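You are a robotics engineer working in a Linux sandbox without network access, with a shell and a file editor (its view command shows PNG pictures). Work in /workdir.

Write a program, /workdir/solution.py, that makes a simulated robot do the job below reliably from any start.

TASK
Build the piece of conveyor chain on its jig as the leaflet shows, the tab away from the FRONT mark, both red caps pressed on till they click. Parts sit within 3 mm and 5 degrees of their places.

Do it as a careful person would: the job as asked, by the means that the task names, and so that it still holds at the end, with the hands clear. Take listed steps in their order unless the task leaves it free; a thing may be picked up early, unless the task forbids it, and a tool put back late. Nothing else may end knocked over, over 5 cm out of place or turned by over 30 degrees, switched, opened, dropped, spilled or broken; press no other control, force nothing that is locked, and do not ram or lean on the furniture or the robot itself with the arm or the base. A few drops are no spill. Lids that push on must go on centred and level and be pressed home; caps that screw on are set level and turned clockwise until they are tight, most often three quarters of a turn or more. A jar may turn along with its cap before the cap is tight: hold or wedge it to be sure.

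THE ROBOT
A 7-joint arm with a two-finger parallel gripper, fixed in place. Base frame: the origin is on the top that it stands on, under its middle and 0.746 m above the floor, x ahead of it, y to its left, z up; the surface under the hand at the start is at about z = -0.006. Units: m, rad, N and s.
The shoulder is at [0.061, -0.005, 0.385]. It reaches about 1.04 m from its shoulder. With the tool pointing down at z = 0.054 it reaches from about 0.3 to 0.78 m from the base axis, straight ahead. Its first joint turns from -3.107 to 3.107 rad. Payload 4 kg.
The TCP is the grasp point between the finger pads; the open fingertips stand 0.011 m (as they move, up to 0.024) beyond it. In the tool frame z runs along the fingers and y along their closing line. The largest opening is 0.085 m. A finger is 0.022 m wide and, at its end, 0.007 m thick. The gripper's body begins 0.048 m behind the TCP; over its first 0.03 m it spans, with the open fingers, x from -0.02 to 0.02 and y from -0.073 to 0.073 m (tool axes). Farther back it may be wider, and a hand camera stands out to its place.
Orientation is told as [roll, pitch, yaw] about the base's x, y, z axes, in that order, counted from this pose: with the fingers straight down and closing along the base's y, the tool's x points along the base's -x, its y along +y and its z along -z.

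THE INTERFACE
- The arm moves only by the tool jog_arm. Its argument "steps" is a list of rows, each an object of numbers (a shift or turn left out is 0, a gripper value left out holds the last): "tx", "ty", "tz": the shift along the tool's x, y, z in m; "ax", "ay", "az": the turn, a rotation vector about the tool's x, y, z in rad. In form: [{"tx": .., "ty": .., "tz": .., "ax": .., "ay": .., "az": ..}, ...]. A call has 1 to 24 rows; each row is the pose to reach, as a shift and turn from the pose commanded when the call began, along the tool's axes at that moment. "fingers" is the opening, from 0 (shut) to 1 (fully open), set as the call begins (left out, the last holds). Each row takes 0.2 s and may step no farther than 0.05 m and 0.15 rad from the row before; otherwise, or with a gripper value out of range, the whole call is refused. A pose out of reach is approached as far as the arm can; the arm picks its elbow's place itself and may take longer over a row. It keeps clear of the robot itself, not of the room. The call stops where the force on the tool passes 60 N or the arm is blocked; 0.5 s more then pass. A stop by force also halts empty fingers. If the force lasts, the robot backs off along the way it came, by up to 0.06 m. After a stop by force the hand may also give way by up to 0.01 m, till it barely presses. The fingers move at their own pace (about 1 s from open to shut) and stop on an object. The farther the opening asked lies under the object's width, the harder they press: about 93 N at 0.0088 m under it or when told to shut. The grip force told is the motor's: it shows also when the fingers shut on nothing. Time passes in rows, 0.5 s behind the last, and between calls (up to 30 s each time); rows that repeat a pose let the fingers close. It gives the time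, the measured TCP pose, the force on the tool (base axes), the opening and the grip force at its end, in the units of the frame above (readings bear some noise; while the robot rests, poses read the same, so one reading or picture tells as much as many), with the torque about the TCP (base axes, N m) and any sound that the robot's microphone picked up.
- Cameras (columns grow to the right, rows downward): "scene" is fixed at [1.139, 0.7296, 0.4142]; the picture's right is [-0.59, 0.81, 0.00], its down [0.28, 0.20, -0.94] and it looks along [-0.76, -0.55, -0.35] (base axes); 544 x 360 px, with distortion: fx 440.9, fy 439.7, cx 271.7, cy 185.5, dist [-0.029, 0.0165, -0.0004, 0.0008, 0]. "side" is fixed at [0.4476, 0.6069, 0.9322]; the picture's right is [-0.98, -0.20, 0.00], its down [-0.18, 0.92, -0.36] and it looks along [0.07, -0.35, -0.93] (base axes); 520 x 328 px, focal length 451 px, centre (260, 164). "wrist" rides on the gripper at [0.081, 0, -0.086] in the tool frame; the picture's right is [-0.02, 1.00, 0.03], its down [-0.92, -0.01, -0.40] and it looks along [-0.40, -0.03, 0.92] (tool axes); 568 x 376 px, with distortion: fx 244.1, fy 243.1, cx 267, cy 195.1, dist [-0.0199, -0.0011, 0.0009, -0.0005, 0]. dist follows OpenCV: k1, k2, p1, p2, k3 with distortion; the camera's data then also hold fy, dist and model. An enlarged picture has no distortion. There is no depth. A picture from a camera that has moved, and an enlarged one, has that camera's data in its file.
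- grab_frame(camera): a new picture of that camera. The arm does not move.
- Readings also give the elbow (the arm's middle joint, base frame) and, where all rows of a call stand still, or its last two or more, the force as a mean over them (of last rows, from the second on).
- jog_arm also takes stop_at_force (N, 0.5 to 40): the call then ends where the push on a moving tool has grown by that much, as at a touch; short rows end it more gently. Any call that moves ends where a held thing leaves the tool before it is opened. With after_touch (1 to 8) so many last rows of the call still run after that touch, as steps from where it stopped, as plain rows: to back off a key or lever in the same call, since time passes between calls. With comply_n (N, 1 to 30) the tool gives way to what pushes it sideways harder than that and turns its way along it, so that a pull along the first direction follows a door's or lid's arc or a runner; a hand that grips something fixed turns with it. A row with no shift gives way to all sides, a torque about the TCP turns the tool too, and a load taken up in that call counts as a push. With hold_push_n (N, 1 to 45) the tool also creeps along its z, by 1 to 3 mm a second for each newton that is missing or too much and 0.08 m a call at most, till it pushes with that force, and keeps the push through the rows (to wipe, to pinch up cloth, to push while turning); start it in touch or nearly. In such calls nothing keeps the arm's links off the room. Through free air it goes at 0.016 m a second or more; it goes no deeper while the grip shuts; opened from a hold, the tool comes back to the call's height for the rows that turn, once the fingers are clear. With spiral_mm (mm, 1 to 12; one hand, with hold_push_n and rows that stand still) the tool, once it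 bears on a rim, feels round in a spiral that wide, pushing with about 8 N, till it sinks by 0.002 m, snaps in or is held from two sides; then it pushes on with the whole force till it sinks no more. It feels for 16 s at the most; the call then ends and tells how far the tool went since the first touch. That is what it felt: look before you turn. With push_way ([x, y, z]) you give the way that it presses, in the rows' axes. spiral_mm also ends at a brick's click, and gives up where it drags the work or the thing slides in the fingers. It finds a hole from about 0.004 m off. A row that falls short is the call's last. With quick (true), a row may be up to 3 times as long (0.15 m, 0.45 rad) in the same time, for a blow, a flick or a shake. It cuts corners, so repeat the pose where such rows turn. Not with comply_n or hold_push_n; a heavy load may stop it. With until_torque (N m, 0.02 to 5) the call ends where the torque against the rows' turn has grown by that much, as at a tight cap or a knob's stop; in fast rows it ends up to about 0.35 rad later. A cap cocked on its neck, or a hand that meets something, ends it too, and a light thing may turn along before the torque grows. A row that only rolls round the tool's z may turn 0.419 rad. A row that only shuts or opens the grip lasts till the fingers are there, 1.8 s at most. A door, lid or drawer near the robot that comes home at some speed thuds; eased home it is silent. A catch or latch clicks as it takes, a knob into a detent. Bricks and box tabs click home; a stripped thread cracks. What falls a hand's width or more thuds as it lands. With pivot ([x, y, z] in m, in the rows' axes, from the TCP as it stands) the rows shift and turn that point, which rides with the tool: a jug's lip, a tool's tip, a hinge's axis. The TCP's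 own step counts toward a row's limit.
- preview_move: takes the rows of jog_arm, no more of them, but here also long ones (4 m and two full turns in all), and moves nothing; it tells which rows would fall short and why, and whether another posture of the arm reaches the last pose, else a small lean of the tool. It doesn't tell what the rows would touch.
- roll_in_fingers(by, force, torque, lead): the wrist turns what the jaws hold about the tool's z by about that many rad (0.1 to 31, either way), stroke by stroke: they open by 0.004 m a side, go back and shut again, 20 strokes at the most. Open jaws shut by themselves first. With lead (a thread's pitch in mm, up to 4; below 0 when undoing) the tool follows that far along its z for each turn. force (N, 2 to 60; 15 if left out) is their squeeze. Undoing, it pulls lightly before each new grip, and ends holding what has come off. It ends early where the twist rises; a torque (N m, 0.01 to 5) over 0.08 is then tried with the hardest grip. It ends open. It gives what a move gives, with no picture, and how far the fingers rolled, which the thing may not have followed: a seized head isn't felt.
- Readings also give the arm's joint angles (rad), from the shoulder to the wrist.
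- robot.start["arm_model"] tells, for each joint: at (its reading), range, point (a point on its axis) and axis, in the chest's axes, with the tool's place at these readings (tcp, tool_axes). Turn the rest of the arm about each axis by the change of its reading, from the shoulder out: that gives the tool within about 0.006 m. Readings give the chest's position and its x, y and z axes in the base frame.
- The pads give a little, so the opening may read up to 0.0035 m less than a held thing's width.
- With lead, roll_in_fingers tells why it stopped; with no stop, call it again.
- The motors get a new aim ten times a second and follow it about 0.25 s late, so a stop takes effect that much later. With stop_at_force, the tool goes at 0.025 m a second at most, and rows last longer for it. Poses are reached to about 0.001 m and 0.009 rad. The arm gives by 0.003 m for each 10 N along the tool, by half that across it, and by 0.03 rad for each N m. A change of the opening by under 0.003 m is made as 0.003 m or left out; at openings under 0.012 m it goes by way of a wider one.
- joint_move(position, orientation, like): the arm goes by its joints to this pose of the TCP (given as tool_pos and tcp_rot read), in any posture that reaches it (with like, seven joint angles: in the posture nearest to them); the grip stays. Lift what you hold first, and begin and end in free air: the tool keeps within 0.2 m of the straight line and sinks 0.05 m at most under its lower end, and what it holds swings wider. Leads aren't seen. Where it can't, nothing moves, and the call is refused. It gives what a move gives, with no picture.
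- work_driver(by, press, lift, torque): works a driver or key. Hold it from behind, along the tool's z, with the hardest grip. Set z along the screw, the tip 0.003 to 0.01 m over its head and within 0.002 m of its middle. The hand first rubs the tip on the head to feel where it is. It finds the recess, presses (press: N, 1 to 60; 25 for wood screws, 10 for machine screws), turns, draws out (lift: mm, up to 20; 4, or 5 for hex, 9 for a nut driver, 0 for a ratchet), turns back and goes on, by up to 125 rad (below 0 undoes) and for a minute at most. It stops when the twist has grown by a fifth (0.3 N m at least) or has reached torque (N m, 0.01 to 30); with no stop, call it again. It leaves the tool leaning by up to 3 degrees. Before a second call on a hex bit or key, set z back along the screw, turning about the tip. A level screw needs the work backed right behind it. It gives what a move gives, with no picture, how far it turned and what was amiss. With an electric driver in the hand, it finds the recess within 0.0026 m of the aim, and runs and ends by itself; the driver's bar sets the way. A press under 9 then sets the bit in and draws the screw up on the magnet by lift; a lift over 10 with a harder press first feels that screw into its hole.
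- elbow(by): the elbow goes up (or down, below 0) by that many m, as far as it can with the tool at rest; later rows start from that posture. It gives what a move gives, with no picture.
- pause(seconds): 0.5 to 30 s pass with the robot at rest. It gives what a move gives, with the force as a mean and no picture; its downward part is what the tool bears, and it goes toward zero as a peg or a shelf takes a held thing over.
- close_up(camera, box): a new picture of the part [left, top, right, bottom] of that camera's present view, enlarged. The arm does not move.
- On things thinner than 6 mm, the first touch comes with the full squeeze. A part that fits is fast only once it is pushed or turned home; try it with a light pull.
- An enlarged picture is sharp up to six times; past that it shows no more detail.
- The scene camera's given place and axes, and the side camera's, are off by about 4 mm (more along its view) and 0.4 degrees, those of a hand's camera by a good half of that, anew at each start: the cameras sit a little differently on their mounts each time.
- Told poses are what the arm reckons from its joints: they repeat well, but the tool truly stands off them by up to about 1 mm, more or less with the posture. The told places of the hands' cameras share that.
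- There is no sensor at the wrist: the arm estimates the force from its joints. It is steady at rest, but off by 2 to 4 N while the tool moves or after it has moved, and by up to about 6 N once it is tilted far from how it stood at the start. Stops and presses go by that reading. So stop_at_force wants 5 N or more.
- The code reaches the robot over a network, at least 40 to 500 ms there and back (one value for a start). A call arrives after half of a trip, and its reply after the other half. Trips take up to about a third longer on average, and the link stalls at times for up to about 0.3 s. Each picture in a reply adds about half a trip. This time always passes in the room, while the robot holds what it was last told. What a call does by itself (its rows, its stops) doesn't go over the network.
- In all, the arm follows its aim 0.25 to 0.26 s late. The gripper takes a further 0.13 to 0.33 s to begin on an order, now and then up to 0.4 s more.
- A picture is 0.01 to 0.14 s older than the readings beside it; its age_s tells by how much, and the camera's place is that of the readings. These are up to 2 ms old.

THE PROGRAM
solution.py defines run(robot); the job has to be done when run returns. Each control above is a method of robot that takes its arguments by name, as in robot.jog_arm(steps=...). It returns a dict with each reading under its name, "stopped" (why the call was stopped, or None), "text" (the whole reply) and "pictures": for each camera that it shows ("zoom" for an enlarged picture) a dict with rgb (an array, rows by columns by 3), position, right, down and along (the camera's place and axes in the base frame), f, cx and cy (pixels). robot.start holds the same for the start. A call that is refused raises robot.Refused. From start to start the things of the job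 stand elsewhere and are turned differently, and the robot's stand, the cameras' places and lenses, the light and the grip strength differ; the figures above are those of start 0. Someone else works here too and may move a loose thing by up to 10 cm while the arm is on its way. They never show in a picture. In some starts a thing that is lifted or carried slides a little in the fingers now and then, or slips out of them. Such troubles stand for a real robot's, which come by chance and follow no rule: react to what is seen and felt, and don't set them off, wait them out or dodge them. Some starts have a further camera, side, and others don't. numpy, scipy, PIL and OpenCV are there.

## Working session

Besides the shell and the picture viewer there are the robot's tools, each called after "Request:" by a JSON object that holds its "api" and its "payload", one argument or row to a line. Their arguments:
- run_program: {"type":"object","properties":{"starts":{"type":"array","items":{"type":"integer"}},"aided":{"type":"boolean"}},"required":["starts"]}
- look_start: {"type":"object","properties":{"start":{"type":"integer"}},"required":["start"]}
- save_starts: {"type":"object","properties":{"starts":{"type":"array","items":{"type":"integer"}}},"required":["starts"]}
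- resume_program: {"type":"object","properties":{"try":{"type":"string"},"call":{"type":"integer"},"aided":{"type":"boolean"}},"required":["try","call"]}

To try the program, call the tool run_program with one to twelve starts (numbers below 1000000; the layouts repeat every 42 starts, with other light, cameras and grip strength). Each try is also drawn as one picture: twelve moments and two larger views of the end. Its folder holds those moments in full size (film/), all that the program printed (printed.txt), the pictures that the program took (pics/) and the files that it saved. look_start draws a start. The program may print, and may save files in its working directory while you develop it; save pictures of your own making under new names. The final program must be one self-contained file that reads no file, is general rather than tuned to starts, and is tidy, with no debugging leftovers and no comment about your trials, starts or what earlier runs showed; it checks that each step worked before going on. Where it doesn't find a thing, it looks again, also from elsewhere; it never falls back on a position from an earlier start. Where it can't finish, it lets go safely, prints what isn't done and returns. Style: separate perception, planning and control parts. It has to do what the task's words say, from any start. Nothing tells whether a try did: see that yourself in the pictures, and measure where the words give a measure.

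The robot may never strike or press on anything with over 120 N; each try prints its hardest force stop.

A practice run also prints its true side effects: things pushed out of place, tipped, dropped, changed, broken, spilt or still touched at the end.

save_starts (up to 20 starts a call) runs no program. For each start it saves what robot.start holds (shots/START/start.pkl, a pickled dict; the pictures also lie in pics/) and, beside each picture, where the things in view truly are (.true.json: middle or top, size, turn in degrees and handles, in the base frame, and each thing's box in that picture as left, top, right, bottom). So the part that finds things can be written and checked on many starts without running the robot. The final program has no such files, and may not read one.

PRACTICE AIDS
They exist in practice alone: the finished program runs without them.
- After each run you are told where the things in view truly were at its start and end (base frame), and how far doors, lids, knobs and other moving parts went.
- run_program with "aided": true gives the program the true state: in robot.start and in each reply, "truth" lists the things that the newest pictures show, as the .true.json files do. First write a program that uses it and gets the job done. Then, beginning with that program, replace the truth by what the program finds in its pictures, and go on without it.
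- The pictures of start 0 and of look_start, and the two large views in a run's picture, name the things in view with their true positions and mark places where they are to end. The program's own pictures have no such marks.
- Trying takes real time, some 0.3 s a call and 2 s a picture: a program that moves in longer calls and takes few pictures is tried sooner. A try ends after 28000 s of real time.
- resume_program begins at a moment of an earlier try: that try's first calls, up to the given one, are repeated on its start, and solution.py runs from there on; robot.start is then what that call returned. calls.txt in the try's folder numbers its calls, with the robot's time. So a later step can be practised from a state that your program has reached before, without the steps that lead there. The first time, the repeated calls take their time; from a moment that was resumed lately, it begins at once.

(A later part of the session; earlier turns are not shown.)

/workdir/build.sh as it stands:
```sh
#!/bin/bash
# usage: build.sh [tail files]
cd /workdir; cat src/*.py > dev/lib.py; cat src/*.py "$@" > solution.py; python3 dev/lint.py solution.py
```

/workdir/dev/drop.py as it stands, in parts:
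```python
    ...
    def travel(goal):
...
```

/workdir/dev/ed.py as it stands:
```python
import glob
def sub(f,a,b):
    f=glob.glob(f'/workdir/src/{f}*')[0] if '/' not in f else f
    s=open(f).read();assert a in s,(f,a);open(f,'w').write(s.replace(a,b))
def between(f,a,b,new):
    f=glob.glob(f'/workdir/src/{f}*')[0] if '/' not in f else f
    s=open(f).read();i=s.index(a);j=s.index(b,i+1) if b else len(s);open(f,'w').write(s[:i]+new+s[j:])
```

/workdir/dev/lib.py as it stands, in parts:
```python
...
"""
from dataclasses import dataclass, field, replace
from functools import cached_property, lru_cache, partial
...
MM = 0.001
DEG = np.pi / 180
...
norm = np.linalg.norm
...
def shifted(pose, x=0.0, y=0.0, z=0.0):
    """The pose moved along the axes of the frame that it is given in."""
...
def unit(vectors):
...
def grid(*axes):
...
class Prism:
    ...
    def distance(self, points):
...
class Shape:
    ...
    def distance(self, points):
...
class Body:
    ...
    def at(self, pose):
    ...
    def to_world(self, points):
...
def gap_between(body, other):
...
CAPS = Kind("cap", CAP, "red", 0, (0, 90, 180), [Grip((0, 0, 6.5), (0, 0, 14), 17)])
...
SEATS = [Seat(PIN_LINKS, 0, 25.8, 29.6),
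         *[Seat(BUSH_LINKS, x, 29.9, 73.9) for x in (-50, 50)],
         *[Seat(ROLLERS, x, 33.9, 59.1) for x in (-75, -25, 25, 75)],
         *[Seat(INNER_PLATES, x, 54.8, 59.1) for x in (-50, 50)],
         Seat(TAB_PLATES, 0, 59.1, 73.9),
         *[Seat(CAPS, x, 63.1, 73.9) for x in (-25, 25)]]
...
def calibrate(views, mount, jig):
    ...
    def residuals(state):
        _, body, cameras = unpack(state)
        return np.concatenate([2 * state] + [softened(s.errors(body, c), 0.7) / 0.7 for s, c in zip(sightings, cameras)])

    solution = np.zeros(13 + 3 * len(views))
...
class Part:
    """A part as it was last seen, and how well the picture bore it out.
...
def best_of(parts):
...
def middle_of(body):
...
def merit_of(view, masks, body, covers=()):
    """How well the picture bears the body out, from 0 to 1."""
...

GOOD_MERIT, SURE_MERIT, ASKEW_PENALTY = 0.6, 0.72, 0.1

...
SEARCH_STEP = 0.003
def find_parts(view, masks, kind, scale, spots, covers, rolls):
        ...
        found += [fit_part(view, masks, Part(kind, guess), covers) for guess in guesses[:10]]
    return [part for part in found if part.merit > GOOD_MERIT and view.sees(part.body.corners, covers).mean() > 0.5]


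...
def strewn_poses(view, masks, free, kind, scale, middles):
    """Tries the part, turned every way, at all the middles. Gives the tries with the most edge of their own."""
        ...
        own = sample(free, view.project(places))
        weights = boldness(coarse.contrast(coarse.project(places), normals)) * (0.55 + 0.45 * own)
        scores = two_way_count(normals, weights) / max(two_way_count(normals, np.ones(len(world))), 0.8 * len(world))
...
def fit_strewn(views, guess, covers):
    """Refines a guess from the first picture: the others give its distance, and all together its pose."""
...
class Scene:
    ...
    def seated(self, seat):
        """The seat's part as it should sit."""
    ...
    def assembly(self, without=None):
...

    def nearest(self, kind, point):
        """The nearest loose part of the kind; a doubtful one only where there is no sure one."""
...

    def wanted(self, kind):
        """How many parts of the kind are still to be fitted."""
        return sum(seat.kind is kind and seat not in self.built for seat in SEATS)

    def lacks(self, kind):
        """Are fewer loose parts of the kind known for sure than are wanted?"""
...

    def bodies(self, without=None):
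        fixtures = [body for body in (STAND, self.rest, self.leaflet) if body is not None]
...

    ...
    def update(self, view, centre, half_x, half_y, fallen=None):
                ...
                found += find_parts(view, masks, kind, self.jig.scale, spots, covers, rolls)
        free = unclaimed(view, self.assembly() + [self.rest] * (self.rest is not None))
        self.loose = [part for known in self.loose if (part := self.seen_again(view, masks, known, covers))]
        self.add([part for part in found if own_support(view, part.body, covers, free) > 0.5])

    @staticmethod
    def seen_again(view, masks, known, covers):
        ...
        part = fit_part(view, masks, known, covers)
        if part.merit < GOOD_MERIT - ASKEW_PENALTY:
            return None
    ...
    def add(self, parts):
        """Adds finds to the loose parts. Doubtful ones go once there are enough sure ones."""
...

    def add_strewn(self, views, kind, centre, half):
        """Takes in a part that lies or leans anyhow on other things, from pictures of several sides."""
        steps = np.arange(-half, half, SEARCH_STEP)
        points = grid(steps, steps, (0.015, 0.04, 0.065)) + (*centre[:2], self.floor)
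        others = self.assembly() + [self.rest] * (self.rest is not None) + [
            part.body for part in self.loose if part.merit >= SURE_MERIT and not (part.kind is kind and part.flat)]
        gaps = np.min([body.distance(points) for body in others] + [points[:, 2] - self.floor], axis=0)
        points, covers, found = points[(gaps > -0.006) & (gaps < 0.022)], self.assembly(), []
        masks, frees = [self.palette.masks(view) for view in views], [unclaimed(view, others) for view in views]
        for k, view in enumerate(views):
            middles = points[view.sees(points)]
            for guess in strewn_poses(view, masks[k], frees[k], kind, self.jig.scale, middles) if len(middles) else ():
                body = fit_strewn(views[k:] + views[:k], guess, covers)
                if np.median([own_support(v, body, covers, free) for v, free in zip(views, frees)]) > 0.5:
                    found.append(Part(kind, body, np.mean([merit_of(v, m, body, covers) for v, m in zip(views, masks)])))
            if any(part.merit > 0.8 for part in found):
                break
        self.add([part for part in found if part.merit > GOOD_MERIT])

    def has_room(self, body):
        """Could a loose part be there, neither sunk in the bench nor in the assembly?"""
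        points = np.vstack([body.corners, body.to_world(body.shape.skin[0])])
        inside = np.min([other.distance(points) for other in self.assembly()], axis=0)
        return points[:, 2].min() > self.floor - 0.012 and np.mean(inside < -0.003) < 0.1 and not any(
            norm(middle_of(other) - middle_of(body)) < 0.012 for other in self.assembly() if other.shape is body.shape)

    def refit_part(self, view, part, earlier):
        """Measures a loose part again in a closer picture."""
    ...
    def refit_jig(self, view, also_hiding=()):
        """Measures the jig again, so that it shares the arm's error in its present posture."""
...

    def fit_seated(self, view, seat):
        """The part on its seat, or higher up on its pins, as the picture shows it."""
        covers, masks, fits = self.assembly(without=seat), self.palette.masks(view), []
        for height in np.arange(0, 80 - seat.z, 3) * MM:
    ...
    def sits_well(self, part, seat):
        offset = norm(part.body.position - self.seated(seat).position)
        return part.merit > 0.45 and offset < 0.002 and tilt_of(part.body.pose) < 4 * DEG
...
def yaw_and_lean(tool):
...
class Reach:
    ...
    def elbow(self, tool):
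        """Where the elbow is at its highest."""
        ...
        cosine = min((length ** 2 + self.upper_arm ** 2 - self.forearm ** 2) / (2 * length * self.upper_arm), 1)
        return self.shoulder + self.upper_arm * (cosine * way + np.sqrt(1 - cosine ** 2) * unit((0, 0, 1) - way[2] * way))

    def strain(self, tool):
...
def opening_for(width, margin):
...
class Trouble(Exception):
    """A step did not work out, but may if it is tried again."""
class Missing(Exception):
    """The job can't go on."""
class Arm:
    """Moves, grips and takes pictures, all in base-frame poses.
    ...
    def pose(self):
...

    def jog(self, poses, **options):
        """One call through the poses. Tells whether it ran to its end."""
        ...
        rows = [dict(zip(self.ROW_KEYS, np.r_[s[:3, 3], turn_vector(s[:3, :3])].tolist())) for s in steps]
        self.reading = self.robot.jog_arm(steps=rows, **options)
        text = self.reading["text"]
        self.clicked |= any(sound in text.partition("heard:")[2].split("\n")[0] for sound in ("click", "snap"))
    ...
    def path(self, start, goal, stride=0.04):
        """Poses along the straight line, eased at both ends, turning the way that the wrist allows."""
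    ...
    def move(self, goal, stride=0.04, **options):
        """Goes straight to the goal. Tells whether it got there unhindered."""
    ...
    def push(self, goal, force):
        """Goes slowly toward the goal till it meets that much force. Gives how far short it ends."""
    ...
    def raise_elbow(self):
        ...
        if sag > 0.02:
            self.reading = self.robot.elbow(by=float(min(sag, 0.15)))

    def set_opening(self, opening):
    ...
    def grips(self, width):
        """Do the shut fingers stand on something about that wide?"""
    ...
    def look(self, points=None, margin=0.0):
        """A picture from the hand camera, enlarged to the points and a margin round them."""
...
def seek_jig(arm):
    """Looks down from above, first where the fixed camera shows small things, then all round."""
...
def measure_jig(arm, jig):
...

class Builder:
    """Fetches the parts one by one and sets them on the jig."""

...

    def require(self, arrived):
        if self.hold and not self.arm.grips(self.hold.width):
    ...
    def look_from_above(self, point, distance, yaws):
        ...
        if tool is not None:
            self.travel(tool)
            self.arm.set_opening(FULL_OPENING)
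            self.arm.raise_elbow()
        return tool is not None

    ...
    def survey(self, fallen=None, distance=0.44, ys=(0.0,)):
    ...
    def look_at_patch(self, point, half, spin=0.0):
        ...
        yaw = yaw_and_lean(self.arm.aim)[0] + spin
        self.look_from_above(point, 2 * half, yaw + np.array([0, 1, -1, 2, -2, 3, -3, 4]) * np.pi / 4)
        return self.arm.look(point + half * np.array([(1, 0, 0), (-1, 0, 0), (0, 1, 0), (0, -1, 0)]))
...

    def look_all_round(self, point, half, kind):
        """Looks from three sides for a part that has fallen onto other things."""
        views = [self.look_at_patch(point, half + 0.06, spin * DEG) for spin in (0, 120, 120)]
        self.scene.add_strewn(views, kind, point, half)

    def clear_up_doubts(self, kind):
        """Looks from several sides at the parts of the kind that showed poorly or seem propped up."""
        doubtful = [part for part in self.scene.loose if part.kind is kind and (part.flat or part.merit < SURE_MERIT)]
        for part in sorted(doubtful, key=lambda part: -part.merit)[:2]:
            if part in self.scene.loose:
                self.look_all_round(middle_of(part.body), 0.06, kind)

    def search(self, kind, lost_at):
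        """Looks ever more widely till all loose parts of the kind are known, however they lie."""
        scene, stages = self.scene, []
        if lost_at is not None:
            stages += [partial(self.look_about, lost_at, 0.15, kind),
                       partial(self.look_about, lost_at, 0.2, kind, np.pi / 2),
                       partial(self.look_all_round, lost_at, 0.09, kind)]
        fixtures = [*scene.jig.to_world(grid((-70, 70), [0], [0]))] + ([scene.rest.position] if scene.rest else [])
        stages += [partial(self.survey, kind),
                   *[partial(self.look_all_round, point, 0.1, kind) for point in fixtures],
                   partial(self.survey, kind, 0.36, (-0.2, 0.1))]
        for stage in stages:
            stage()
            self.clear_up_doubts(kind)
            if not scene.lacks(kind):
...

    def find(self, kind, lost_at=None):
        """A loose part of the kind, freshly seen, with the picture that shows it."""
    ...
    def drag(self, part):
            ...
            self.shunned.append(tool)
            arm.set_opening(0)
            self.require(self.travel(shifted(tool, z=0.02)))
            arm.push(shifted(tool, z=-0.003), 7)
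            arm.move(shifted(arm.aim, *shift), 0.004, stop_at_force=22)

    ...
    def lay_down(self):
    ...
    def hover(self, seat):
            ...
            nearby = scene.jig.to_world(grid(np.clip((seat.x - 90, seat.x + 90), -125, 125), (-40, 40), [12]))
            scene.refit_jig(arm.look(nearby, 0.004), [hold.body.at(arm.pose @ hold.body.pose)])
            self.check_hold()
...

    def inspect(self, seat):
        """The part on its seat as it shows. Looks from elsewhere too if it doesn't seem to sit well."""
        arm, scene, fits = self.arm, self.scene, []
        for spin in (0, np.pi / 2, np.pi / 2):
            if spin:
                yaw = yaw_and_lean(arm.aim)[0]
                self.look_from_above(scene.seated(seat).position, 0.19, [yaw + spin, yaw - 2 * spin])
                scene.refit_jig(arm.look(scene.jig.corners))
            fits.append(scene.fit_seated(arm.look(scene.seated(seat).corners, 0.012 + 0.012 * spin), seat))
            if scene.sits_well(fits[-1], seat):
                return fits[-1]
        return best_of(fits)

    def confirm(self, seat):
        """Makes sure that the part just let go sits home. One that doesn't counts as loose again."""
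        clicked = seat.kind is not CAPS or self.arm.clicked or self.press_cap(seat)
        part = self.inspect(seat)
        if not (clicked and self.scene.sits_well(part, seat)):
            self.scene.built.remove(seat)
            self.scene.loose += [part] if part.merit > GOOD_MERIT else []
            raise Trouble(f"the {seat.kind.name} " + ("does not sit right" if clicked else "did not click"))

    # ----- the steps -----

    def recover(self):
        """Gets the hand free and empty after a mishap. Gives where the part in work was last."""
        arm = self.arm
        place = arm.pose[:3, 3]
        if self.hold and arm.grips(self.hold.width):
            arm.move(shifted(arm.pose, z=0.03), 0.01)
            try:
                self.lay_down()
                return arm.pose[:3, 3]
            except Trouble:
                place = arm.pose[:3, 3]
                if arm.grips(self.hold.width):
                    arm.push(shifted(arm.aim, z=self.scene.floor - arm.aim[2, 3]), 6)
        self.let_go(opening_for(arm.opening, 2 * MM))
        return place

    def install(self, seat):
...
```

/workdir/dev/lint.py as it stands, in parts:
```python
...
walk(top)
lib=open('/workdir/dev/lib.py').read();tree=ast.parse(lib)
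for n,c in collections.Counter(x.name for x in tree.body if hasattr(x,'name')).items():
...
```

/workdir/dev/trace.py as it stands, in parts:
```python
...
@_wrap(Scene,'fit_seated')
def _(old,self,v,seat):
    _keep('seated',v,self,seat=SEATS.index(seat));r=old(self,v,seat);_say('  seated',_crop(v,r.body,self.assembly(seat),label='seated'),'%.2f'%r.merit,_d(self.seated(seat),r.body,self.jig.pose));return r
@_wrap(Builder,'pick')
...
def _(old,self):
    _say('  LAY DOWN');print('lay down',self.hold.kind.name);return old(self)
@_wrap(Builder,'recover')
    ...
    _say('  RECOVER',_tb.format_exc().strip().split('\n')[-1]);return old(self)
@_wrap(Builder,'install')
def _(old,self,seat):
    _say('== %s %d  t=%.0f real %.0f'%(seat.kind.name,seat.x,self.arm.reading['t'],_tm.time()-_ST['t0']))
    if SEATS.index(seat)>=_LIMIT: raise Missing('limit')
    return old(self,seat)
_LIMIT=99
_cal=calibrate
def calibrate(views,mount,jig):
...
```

```bash
cd /workdir && cp -r src /tmp/src_v2 && cat > /tmp/e1.py <<'EOF'
import sys;sys.path.insert(0,'/workdir/dev')
from ed import *
sub('40','weights = boldness(coarse.contrast(coarse.project(places), normals)) * (0.55 + 0.45 * own)','weights = boldness(coarse.contrast(coarse.project(places), normals)) ** 2 * (0.55 + 0.45 * own)')
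sub('40','GOOD_MERIT, SURE_MERIT, ASKEW_PENALTY = 0.6, 0.72, 0.1','FAIR_MERIT, GOOD_MERIT, SURE_MERIT = 0.5, 0.6, 0.72\nASKEW_PENALTY = 0.1')
sub('40','return [part for part in found if part.merit > GOOD_MERIT and view.sees(part.body.corners, covers).mean() > 0.5]','return [part for part in found if view.sees(part.body.corners, covers).mean() > 0.5]')
sub('45','''        self.add([part for part in found if own_support(view, part.body, covers, free) > 0.5])
''','''        limits = [(FAIR_MERIT, 0.42) if part.kind is fallen else (GOOD_MERIT, 0.5) for part in found]
        self.add([part for part, (merit, support) in zip(found, limits)
                  if part.merit > merit and own_support(view, part.body, covers, free) > support])
''')
sub('45','GOOD_MERIT - ASKEW_PENALTY','FAIR_MERIT')
sub('80','GOOD_MERIT - ASKEW_PENALTY','FAIR_MERIT')
between('45','    def lacks(','    def bodies(','''    def surplus(self, kind):
        """How many more loose parts of the kind are known for sure than are wanted."""
        return sum(part.kind is kind and part.merit >= SURE_MERIT for part in self.loose) - self.wanted(kind)

    def lacks(self, kind):
        return self.surplus(kind) < 0

    def doubtful(self, kind):
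        """The loose parts of the kind that showed poorly or seem propped up, the likeliest first."""
        return sorted((part for part in self.loose if part.kind is kind and (part.flat or part.merit < SURE_MERIT)),
                      key=lambda part: -part.merit)

''')
between('45','    def add_strewn(','    def has_room(','''    def add_strewn(self, views, kind, centre, half):
        """Takes in a part that lies or leans anyhow on other things, from pictures of several sides."""
        doubtful = [part for part in self.doubtful(kind) if norm((middle_of(part.body) - centre)[:2]) < half]
        self.loose = [part for part in self.loose if part not in doubtful]
        others = self.fixed() + [part.body for part in self.loose
                                 if part.merit >= SURE_MERIT and self.surplus(part.kind) <= 0]
        steps = np.arange(-half, half, SEARCH_STEP)
        points = grid(steps, steps, (0.015, 0.04, 0.065)) + (*centre[:2], self.floor)
        gaps = np.min([body.distance(points) for body in others] + [points[:, 2] - self.floor], axis=0)
        points, covers = points[(gaps > -0.006) & (gaps < 0.022)], self.assembly()
        masks, frees = [self.palette.masks(view) for view in views], [unclaimed(view, others) for view in views]

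        def judged(guess, first):
            body = fit_strewn(views[first:] + views[:first], guess, covers)
            own = np.median([own_support(view, body, covers, free) for view, free in zip(views, frees)])
            merit = np.mean([merit_of(view, mask, body, covers) for view, mask in zip(views, masks)])
            return Part(kind, body, merit if own > 0.45 else 0.0)

        found = [judged(part.body, 0) for part in doubtful]
        for k, view in enumerate(views):
            middles = points[view.sees(points)]
            if len(middles) and not any(part.merit > 0.8 for part in found):
                guesses = strewn_poses(view, masks[k], frees[k], kind, self.jig.scale, middles)
                found += [judged(guess, k) for guess in guesses]
        self.add([part for part in found if part.merit > GOOD_MERIT])

''')
sub('45','free = unclaimed(view, self.assembly() + [self.rest] * (self.rest is not None))','free = unclaimed(view, self.fixed())')
sub('45','''    def nearest(''','''    def fixed(self):
        """The things that a loose part can lie on."""
        return self.assembly() + [self.rest] * (self.rest is not None)

    def vacant_seats(self):
        return [seat for seat in SEATS if seat not in self.built]

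    def top_seats(self):
        """The built seats whose parts have nothing on top of them yet."""
        return [seat for seat in self.built if all(
            other.z <= seat.z or gap_between(self.seated(other), self.seated(seat)) > 0.002 for other in self.built)]

    def nearest(''')
sub('45','return sum(seat.kind is kind and seat not in self.built for seat in SEATS)','return sum(seat.kind is kind for seat in self.vacant_seats())')
sub('45','offset = norm(part.body.position - self.seated(seat).position)','offset = norm(middle_of(part.body) - middle_of(self.seated(seat)))')
sub('45','''    def fit_seated(self, view, seat):
        """The part on its seat, or higher up on its pins, as the picture shows it."""
        covers, masks, fits = self.assembly(without=seat), self.palette.masks(view), []''','''    def fit_seated(self, view, seat, also_hiding=()):
        """The part on its seat, or higher up on its pins, as the picture shows it."""
        covers, masks, fits = self.assembly(without=seat) + list(also_hiding), self.palette.masks(view), []''')
sub('70','''        self.reading = self.robot.jog_arm(steps=rows, **options)
        text''','''        if not self.call(self.robot.jog_arm, steps=rows, **options):
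            return False
        text''')
sub('70','''    def jog(self''','''    def call(self, control, **arguments):
        """Tells whether the robot took the order."""
        try:
            self.reading = control(**arguments)
        except self.robot.Refused:
            return False
        return True

    def jog(self''')
sub('70','self.reading = self.robot.elbow(by=float(min(sag, 0.15)))','self.call(self.robot.elbow, by=float(min(sag, 0.15)))')

sub('80','''            self.travel(tool)
            self.arm.set_opening(FULL_OPENING)
''','''            self.travel(tool)
            if not self.hold:
                self.arm.set_opening(FULL_OPENING)
''')
sub('80','''    def require(self''','''    def carried(self):
        """The held part where it is now, as a list of one body or none."""
        return [self.hold.body.at(self.arm.pose @ self.hold.body.pose)] if self.hold else []

    def require(self''')
sub('80','[hold.body.at(arm.pose @ hold.body.pose)])','self.carried())')
sub('80','self.look_from_above(point, 2 * half, yaw','self.look_from_above(point, max(2 * half, 0.22), yaw')
between('80','    def look_all_round(','    def find(','''    def look_all_round(self, point, half, kind):
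        """Looks from three sides for a part that has fallen onto other things."""
        views = [self.look_at_patch(point, half + 0.05, spin * DEG) for spin in (0, 120, 120)]
        self.scene.add_strewn(views, kind, point, half)

    def clear_up_doubts(self, kind):
        for part in self.scene.doubtful(kind)[:3]:
            if part in self.scene.loose:
                self.look_all_round(middle_of(part.body), 0.04, kind)

    def search(self, kind, lost_at):
        """Looks ever more widely till all loose parts of the kind are known, however they lie."""
        scene, last_seen = self.scene, [lost_at] * (lost_at is not None)
        fixtures = [*scene.jig.to_world(grid((-70, 70), [0], [0]))] + ([scene.rest.position] if scene.rest else [])
        stages = [*[partial(self.look_about, point, half, kind, spin)
                    for point in last_seen for half, spin in ((0.15, 0), (0.2, np.pi / 2))],
                  partial(self.survey, kind),
                  *[partial(self.look_all_round, point, 0.1, kind) for point in last_seen + fixtures],
                  partial(self.survey, kind, 0.36, (-0.2, 0.1))]
        for stage in stages:
            stage()
            self.clear_up_doubts(kind)
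            if not scene.lacks(kind):
                return

''')
between('80','    def inspect(',None,'''    def inspect(self, seat):
        """Makes sure, from several sides if need be, that a part sits home. One that doesn't is loose again."""
        arm, scene, fits = self.arm, self.scene, []
        for spin in (0, np.pi / 2, np.pi / 2):
            if spin:
                yaw = yaw_and_lean(arm.aim)[0]
                self.look_from_above(scene.seated(seat).position, 0.19, [yaw + spin, yaw - 2 * spin])
                scene.refit_jig(arm.look(scene.jig.corners), self.carried())
            view = arm.look(scene.seated(seat).corners, 0.012 + 0.012 * spin)
            fits.append(scene.fit_seated(view, seat, self.carried()))
            if scene.sits_well(fits[-1], seat):
                return fits[-1]
        self.reject(seat, best_of(fits), "does not sit right")

    def reject(self, seat, part, fault):
        self.scene.built.remove(seat)
        self.scene.loose += [part] * (part.merit > GOOD_MERIT)
        raise Trouble(f"the {seat.kind.name} {fault}")

    def confirm(self, seat, clicked):
        """Makes sure that the part just seated is home and, if it is a cap, that it has clicked."""
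        clicked = seat.kind is not CAPS or clicked or self.press_cap(seat)
        part = self.inspect(seat)
        if not clicked:
            self.reject(seat, part, "did not click")

    def review(self):
        """Makes sure that nothing built so far has been knocked off."""
        scene = self.scene
        if scene.built:
            yaws = yaw_and_lean(self.arm.aim)[0] + np.array([0, 1, -1, 2]) * np.pi / 2
            self.look_from_above(scene.jig.position, 0.3, yaws)
            scene.refit_jig(self.arm.look(scene.jig.corners), self.carried())
        for seat in scene.top_seats():
            self.inspect(seat)

    # ----- the steps -----

    def recover(self):
        """Gets the hand free and empty after a mishap. Gives where the part in work was last."""
        arm = self.arm
        place = arm.pose[:3, 3]
        if self.hold and arm.grips(self.hold.width):
            arm.move(shifted(arm.pose, z=0.03), 0.01)
            try:
                self.lay_down()
                return arm.pose[:3, 3]
            except Trouble:
                place = arm.pose[:3, 3]
                if arm.grips(self.hold.width):
                    arm.push(shifted(arm.aim, z=self.scene.floor - arm.aim[2, 3]), 6)
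        self.let_go(opening_for(arm.opening, 2 * MM))
        return place

    def install(self, seat, lost_at):
        """One attempt to fill the seat."""
        scene = self.scene
        part, view = self.find(seat.kind, lost_at)
        if scene.sits_well(part, seat):
            scene.loose.remove(part)
            scene.built.append(seat)
            return self.confirm(seat, clicked=False)
        grasp = self.line_up(part, seat, view)
        self.pick(part, grasp)
        if any(gap_between(part.body, body) < 0.01 for body in scene.assembly()):
            self.review()
        if not (grasp.square and self.place(seat)):
            self.shunned = []
            raise Trouble(f"the {seat.kind.name} needs another grip")
        self.confirm(seat, self.arm.clicked)

    def build(self):
        """Fills the seats in their order, recovering from mishaps as long as that seems of use."""
        self.survey()
        attempts, lost_at = Counter(), None
        while True:
            seat = next(iter(self.scene.vacant_seats()), None)
            try:
                if seat is None or lost_at is not None and self.scene.jig.distance(lost_at) < 0.15:
                    self.review()
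                if seat is None:
                    return
                self.install(seat, lost_at)
                self.shunned, lost_at = [], None
            except Trouble as trouble:
                lost_at = self.recover()
                attempts[seat] += 1
                if attempts[seat] == MAX_ATTEMPTS:
                    raise Missing(trouble) from None
                print(f"Trying again: {trouble}.")


def run(robot):
    arm = Arm(robot)
    scene = next(filter(None, (measure_jig(arm, jig) for jig in seek_jig(arm))), None)
    if scene is None:
        print("Nothing is built: the jig was not found.")
        return
    try:
        Builder(arm, scene).build()
        print("The chain is built.")
    except Missing as reason:
        print(f"Stopped because {reason}. Not fitted: {', '.join(seat.kind.name for seat in scene.vacant_seats())}.")
    arm.move(shifted(arm.aim, z=0.1))
''')
sub('80','''class Builder:
''','''MAX_ATTEMPTS = 16


class Builder:
''')
sub('80','''        arm.set_opening(0)
        arm.push(tool, 8)
''','''        arm.set_opening(0)
        arm.clicked = False
        arm.push(tool, 8)
''')
sub('10','from dataclasses import','from collections import Counter\nfrom dataclasses import')
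EOF
python3 /tmp/e1.py; ./build.sh dev/trace.py dev/drop.py
```

```text
LONG 721 return np.concatenate([2 * state] + [softened(s.errors(body,
LONG 1267 return self.shoulder + self.upper_arm * (cosine * way + np.s
```

```bash
cd /workdir && sed -n '/    def inspect(/,$p' src/80_build.py | head -130; grep -n "lay_down\|def place" src/80_build.py; ./build.sh dev/trace.py dev/drop.py
```

```text
    def inspect(self, seat):
        """Makes sure, from several sides if need be, that a part sits home. One that doesn't is loose again."""
        arm, scene, fits = self.arm, self.scene, []
        for spin in (0, np.pi / 2, np.pi / 2):
            if spin:
                yaw = yaw_and_lean(arm.aim)[0]
                self.look_from_above(scene.seated(seat).position, 0.19, [yaw + spin, yaw - 2 * spin])
                scene.refit_jig(arm.look(scene.jig.corners), self.carried())
            view = arm.look(scene.seated(seat).corners, 0.012 + 0.012 * spin)
            fits.append(scene.fit_seated(view, seat, self.carried()))
            if scene.sits_well(fits[-1], seat):
                return fits[-1]
        self.reject(seat, best_of(fits), "does not sit right")

    def reject(self, seat, part, fault):
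        self.scene.built.remove(seat)
        self.scene.loose += [part] * (part.merit > GOOD_MERIT)
        raise Trouble(f"the {seat.kind.name} {fault}")

    def confirm(self, seat, clicked):
        """Makes sure that the part just seated is home and, if it is a cap, that it has clicked."""
        clicked = seat.kind is not CAPS or clicked or self.press_cap(seat)
        part = self.inspect(seat)
        if not clicked:
            self.reject(seat, part, "did not click")

    def review(self):
        """Makes sure that nothing built so far has been knocked off."""
        scene = self.scene
        if scene.built:
            yaws = yaw_and_lean(self.arm.aim)[0] + np.array([0, 1, -1, 2]) * np.pi / 2
            self.look_from_above(scene.jig.position, 0.3, yaws)
            scene.refit_jig(self.arm.look(scene.jig.corners), self.carried())
        for seat in scene.top_seats():
            self.inspect(seat)

    # ----- the steps -----

    def recover(self):
        """Gets the hand free and empty after a mishap. Gives where the part in work was last."""
        arm = self.arm
        place = arm.pose[:3, 3]
        if self.hold and arm.grips(self.hold.width):
            arm.move(shifted(arm.pose, z=0.03), 0.01)
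            try:
                self.lay_down()
                return arm.pose[:3, 3]
            except Trouble:
                place = arm.pose[:3, 3]
                if arm.grips(self.hold.width):
                    arm.push(shifted(arm.aim, z=self.scene.floor - arm.aim[2, 3]), 6)
        self.let_go(opening_for(arm.opening, 2 * MM))
        return place

    def install(self, seat, lost_at):
        """One attempt to fill the seat."""
        scene = self.scene
        part, view = self.find(seat.kind, lost_at)
        if scene.sits_well(part, seat):
            scene.loose.remove(part)
            scene.built.append(seat)
            return self.confirm(seat, clicked=False)
        grasp = self.line_up(part, seat, view)
        self.pick(part, grasp)
        if any(gap_between(part.body, body) < 0.01 for body in scene.assembly()):
            self.review()
        if not (grasp.square and self.place(seat)):
            self.shunned = []
            raise Trouble(f"the {seat.kind.name} needs another grip")
        self.confirm(seat, self.arm.clicked)

    def build(self):
        """Fills the seats in their order, recovering from mishaps as long as that seems of use."""
        self.survey()
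        attempts, lost_at = Counter(), None
        while True:
            seat = next(iter(self.scene.vacant_seats()), None)
            try:
                if seat is None or lost_at is not None and self.scene.jig.distance(lost_at) < 0.15:
                    self.review()
                if seat is None:
                    return
                self.install(seat, lost_at)
                self.shunned, lost_at = [], None
            except Trouble as trouble:
                lost_at = self.recover()
                attempts[seat] += 1
                if attempts[seat] == MAX_ATTEMPTS:
                    raise Missing(trouble) from None
                print(f"Trying again: {trouble}.")


def run(robot):
    arm = Arm(robot)
    scene = next(filter(None, (measure_jig(arm, jig) for jig in seek_jig(arm))), None)
    if scene is None:
        print("Nothing is built: the jig was not found.")
        return
    try:
        Builder(arm, scene).build()
        print("The chain is built.")
    except Missing as reason:
        print(f"Stopped because {reason}. Not fitted: {', '.join(seat.kind.name for seat in scene.vacant_seats())}.")
    arm.move(shifted(arm.aim, z=0.1))
241:    def lay_down(self):
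318:    def place(self, seat):
378:                self.lay_down()
LONG 721 return np.concatenate([2 * state] + [softened(s.errors(body,
LONG 1267 return self.shoulder + self.upper_arm * (cosine * way + np.s
```

```bash
cd /workdir && cat > /tmp/e2.py <<'EOF'
import sys;sys.path.insert(0,'/workdir/dev')
from ed import *
sub('80','''            if not self.hold:
                self.arm.set_opening(FULL_OPENING)
''','''            self.arm.set_opening(FULL_OPENING)
''')
between('80','    def inspect(','    def reject(','''    def glance(self, seat, margin=0.012):
        """The seat's part as it shows from where the hand is."""
        return self.scene.fit_seated(self.arm.look(self.scene.seated(seat).corners, margin), seat, self.carried())

    def inspect(self, seat):
        """Makes sure, from several sides if need be, that a part sits home. One that doesn't is loose again."""
        arm, scene, fits = self.arm, self.scene, []
        for spin in (0, np.pi / 2, np.pi / 2):
            if spin:
                yaw = yaw_and_lean(arm.aim)[0]
                self.look_from_above(scene.seated(seat).position, 0.19, [yaw + spin, yaw - 2 * spin])
                scene.refit_jig(arm.look(scene.jig.corners))
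            fits.append(self.glance(seat, 0.03 if spin else 0.012))
            if scene.sits_well(fits[-1], seat):
                return fits[-1]
        self.reject(seat, best_of(fits), "does not sit right")

''')
sub('80','scene.refit_jig(self.arm.look(scene.jig.corners), self.carried())','scene.refit_jig(self.arm.look(scene.jig.corners))')
between('80','        grasp = self.line_up(part, seat, view)\n        self.pick','def run(','''        touched = [other for other in scene.top_seats() if gap_between(part.body, scene.seated(other)) < 0.005]
        if lost_at is not None and not touched:
            self.review()
        grasp = self.line_up(part, seat, view)
        self.pick(part, grasp)
        intact = all(scene.sits_well(self.glance(other), other) for other in touched)
        if not (intact and grasp.square and self.place(seat)):
            self.shunned = []
            raise Trouble(f"the {seat.kind.name} has to be laid down first")
        self.confirm(seat, self.arm.clicked)

    def build(self):
        """Fills the seats in their order, recovering from mishaps as long as that seems of use."""
        self.survey()
        attempts, lost_at = Counter(), None
        while True:
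            seat = next(iter(self.scene.vacant_seats()), None)
            try:
                if seat is None:
                    return self.review()
                self.install(seat, lost_at)
                self.shunned, lost_at = [], None
            except Trouble as trouble:
                lost_at = self.recover()
                attempts[seat] += 1
                if attempts[seat] == MAX_ATTEMPTS:
                    raise Missing(trouble) from None
                print(f"Trying again: {trouble}.")


''')
sub('35','''        return np.concatenate([2 * state] + [softened(s.errors(body, c), 0.7) / 0.7 for s, c in zip(sightings, cameras)])
''','''        errors = np.concatenate([sighting.errors(body, camera) for sighting, camera in zip(sightings, cameras)])
        return np.r_[2 * state, softened(errors, 0.7) / 0.7]
''')
sub('50','''        return self.shoulder + self.upper_arm * (cosine * way + np.sqrt(1 - cosine ** 2) * unit((0, 0, 1) - way[2] * way))
''','''        upward = unit((0, 0, 1) - way[2] * way)
        return self.shoulder + self.upper_arm * (cosine * way + np.sqrt(1 - cosine ** 2) * upward)
''')
T='/workdir/dev/trace.py'
sub(T,'''def _(old,self,v,seat):
    _keep('seated',v,self,seat=SEATS.index(seat));r=old(self,v,seat);''','''def _(old,self,v,seat,*h):
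    _keep('seated',v,self,seat=SEATS.index(seat));r=old(self,v,seat,*h);''')
between(T,"@_wrap(Builder,'install')","_LIMIT=99",'''@_wrap(Builder,'install')
def _(old,self,seat,*a):
    if _ST.get('seat') is not seat: _say('== %s %d  t=%.0f real %.0f'%(seat.kind.name,seat.x,self.arm.reading['t'],_tm.time()-_ST['t0']))
    _ST['seat']=seat
    if SEATS.index(seat)>=_LIMIT: raise Missing('limit')
    return old(self,seat,*a)
''')
sub(T,"print('lay down',self.hold.kind.name);","")
EOF
python3 /tmp/e2.py; ./build.sh dev/trace.py dev/drop.py; cd dev; (timeout 570 python3 c12.py 018 0 > /tmp/a0.txt 2>&1 & timeout 570 python3 c12.py 018 1 > /tmp/a1.txt 2>&1; wait); cat /tmp/a0.txt /tmp/a1.txt | cut -c1-200
```

```text
018_start13 L19 bush link u:b0.81t106  [[-164, 120, 11]]
018_start19 L13 bush link u:b0.89t0  [[-199, -73, 14]]
018_start19 L23 bush link u:b0.80t106  [[80, -56, 11]]
018_start43 L25 roller u: u: s: u: LACKS []
018_start43 L81 roller u:r0.85t0 u:r0.89t0 s:r0.89t0 u:r0.89t0 LACKS [[10, -114, 10]]
018_start43 L123 roller u:r0.74t3  [[27, 0, 41]]
018_start43 L163 inner plate u: u: s:i0.82t0  [[49, 1, 62]]
018_start43 L183 cap u: u: s: s: LACKS []
018_start43 L204 cap u: u: s: u: LACKS []
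018_start8 L13 bush link u:b0.91t0,r0.91t0  [[-82, 132, 14], [-113, 67, 10]]
018_start8 L33 roller u:r0.92t0  [[2, -136, 10]]
018_start8 L43 roller u:r0.74t90  [[-214, 111, 16]]
018_start8 L54 roller u:r0.76t20  [[48, 58, 9]]
018_start8 L67 roller u:r0.78t0  [[91, -34, 22]]
018_start8 L77 inner plate u:i0.87t0  [[-55, -29, 14]]
018_start17 L19 bush link u:b0.63t180 u:i0.86t0 s:b0.73t135  [[36, 36, 23]]
018_start42 L10 pin link u:c0.92t0 u:c0.92t0,p0.56t180 s:c0.92t0,p0.56t180 u:c0.92t0,p0.56t180 LACKS [[-65, -63, 8], [-77, 59, 26]]
018_start42 L41 bush link u:b0.86t106  [[-54, -96, 11]]
018_start44 L14 bush link u:r0.69t0 u:r0.74t0 s:b0.90t29,r0.74t0  [[-42, 64, 25], [-78, 58, 10]]
018_start44 L43 roller u:r0.89t0  [[-2, -102, 10]]
018_start44 L77 inner plate u: u: s:i0.87t17  [[58, -4, 65]]
018_start44 L101 tab plate u:t0.90t0  [[-3, 80, 12]]
018_start9 L7 pin link u: u: s: u: LACKS []
018_start9 L37 bush link u:r0.88t0 u:b0.76t105  [[-17, 101, 11]]
018_start9 L126 roller u:r0.83t5  [[-23, 0, 41]]
018_start9 L164 tab plate u:t0.96t0  [[19, 65, 12]]
018_start9 L180 cap u:c0.84t90  [[-64, -158, 8]]
```

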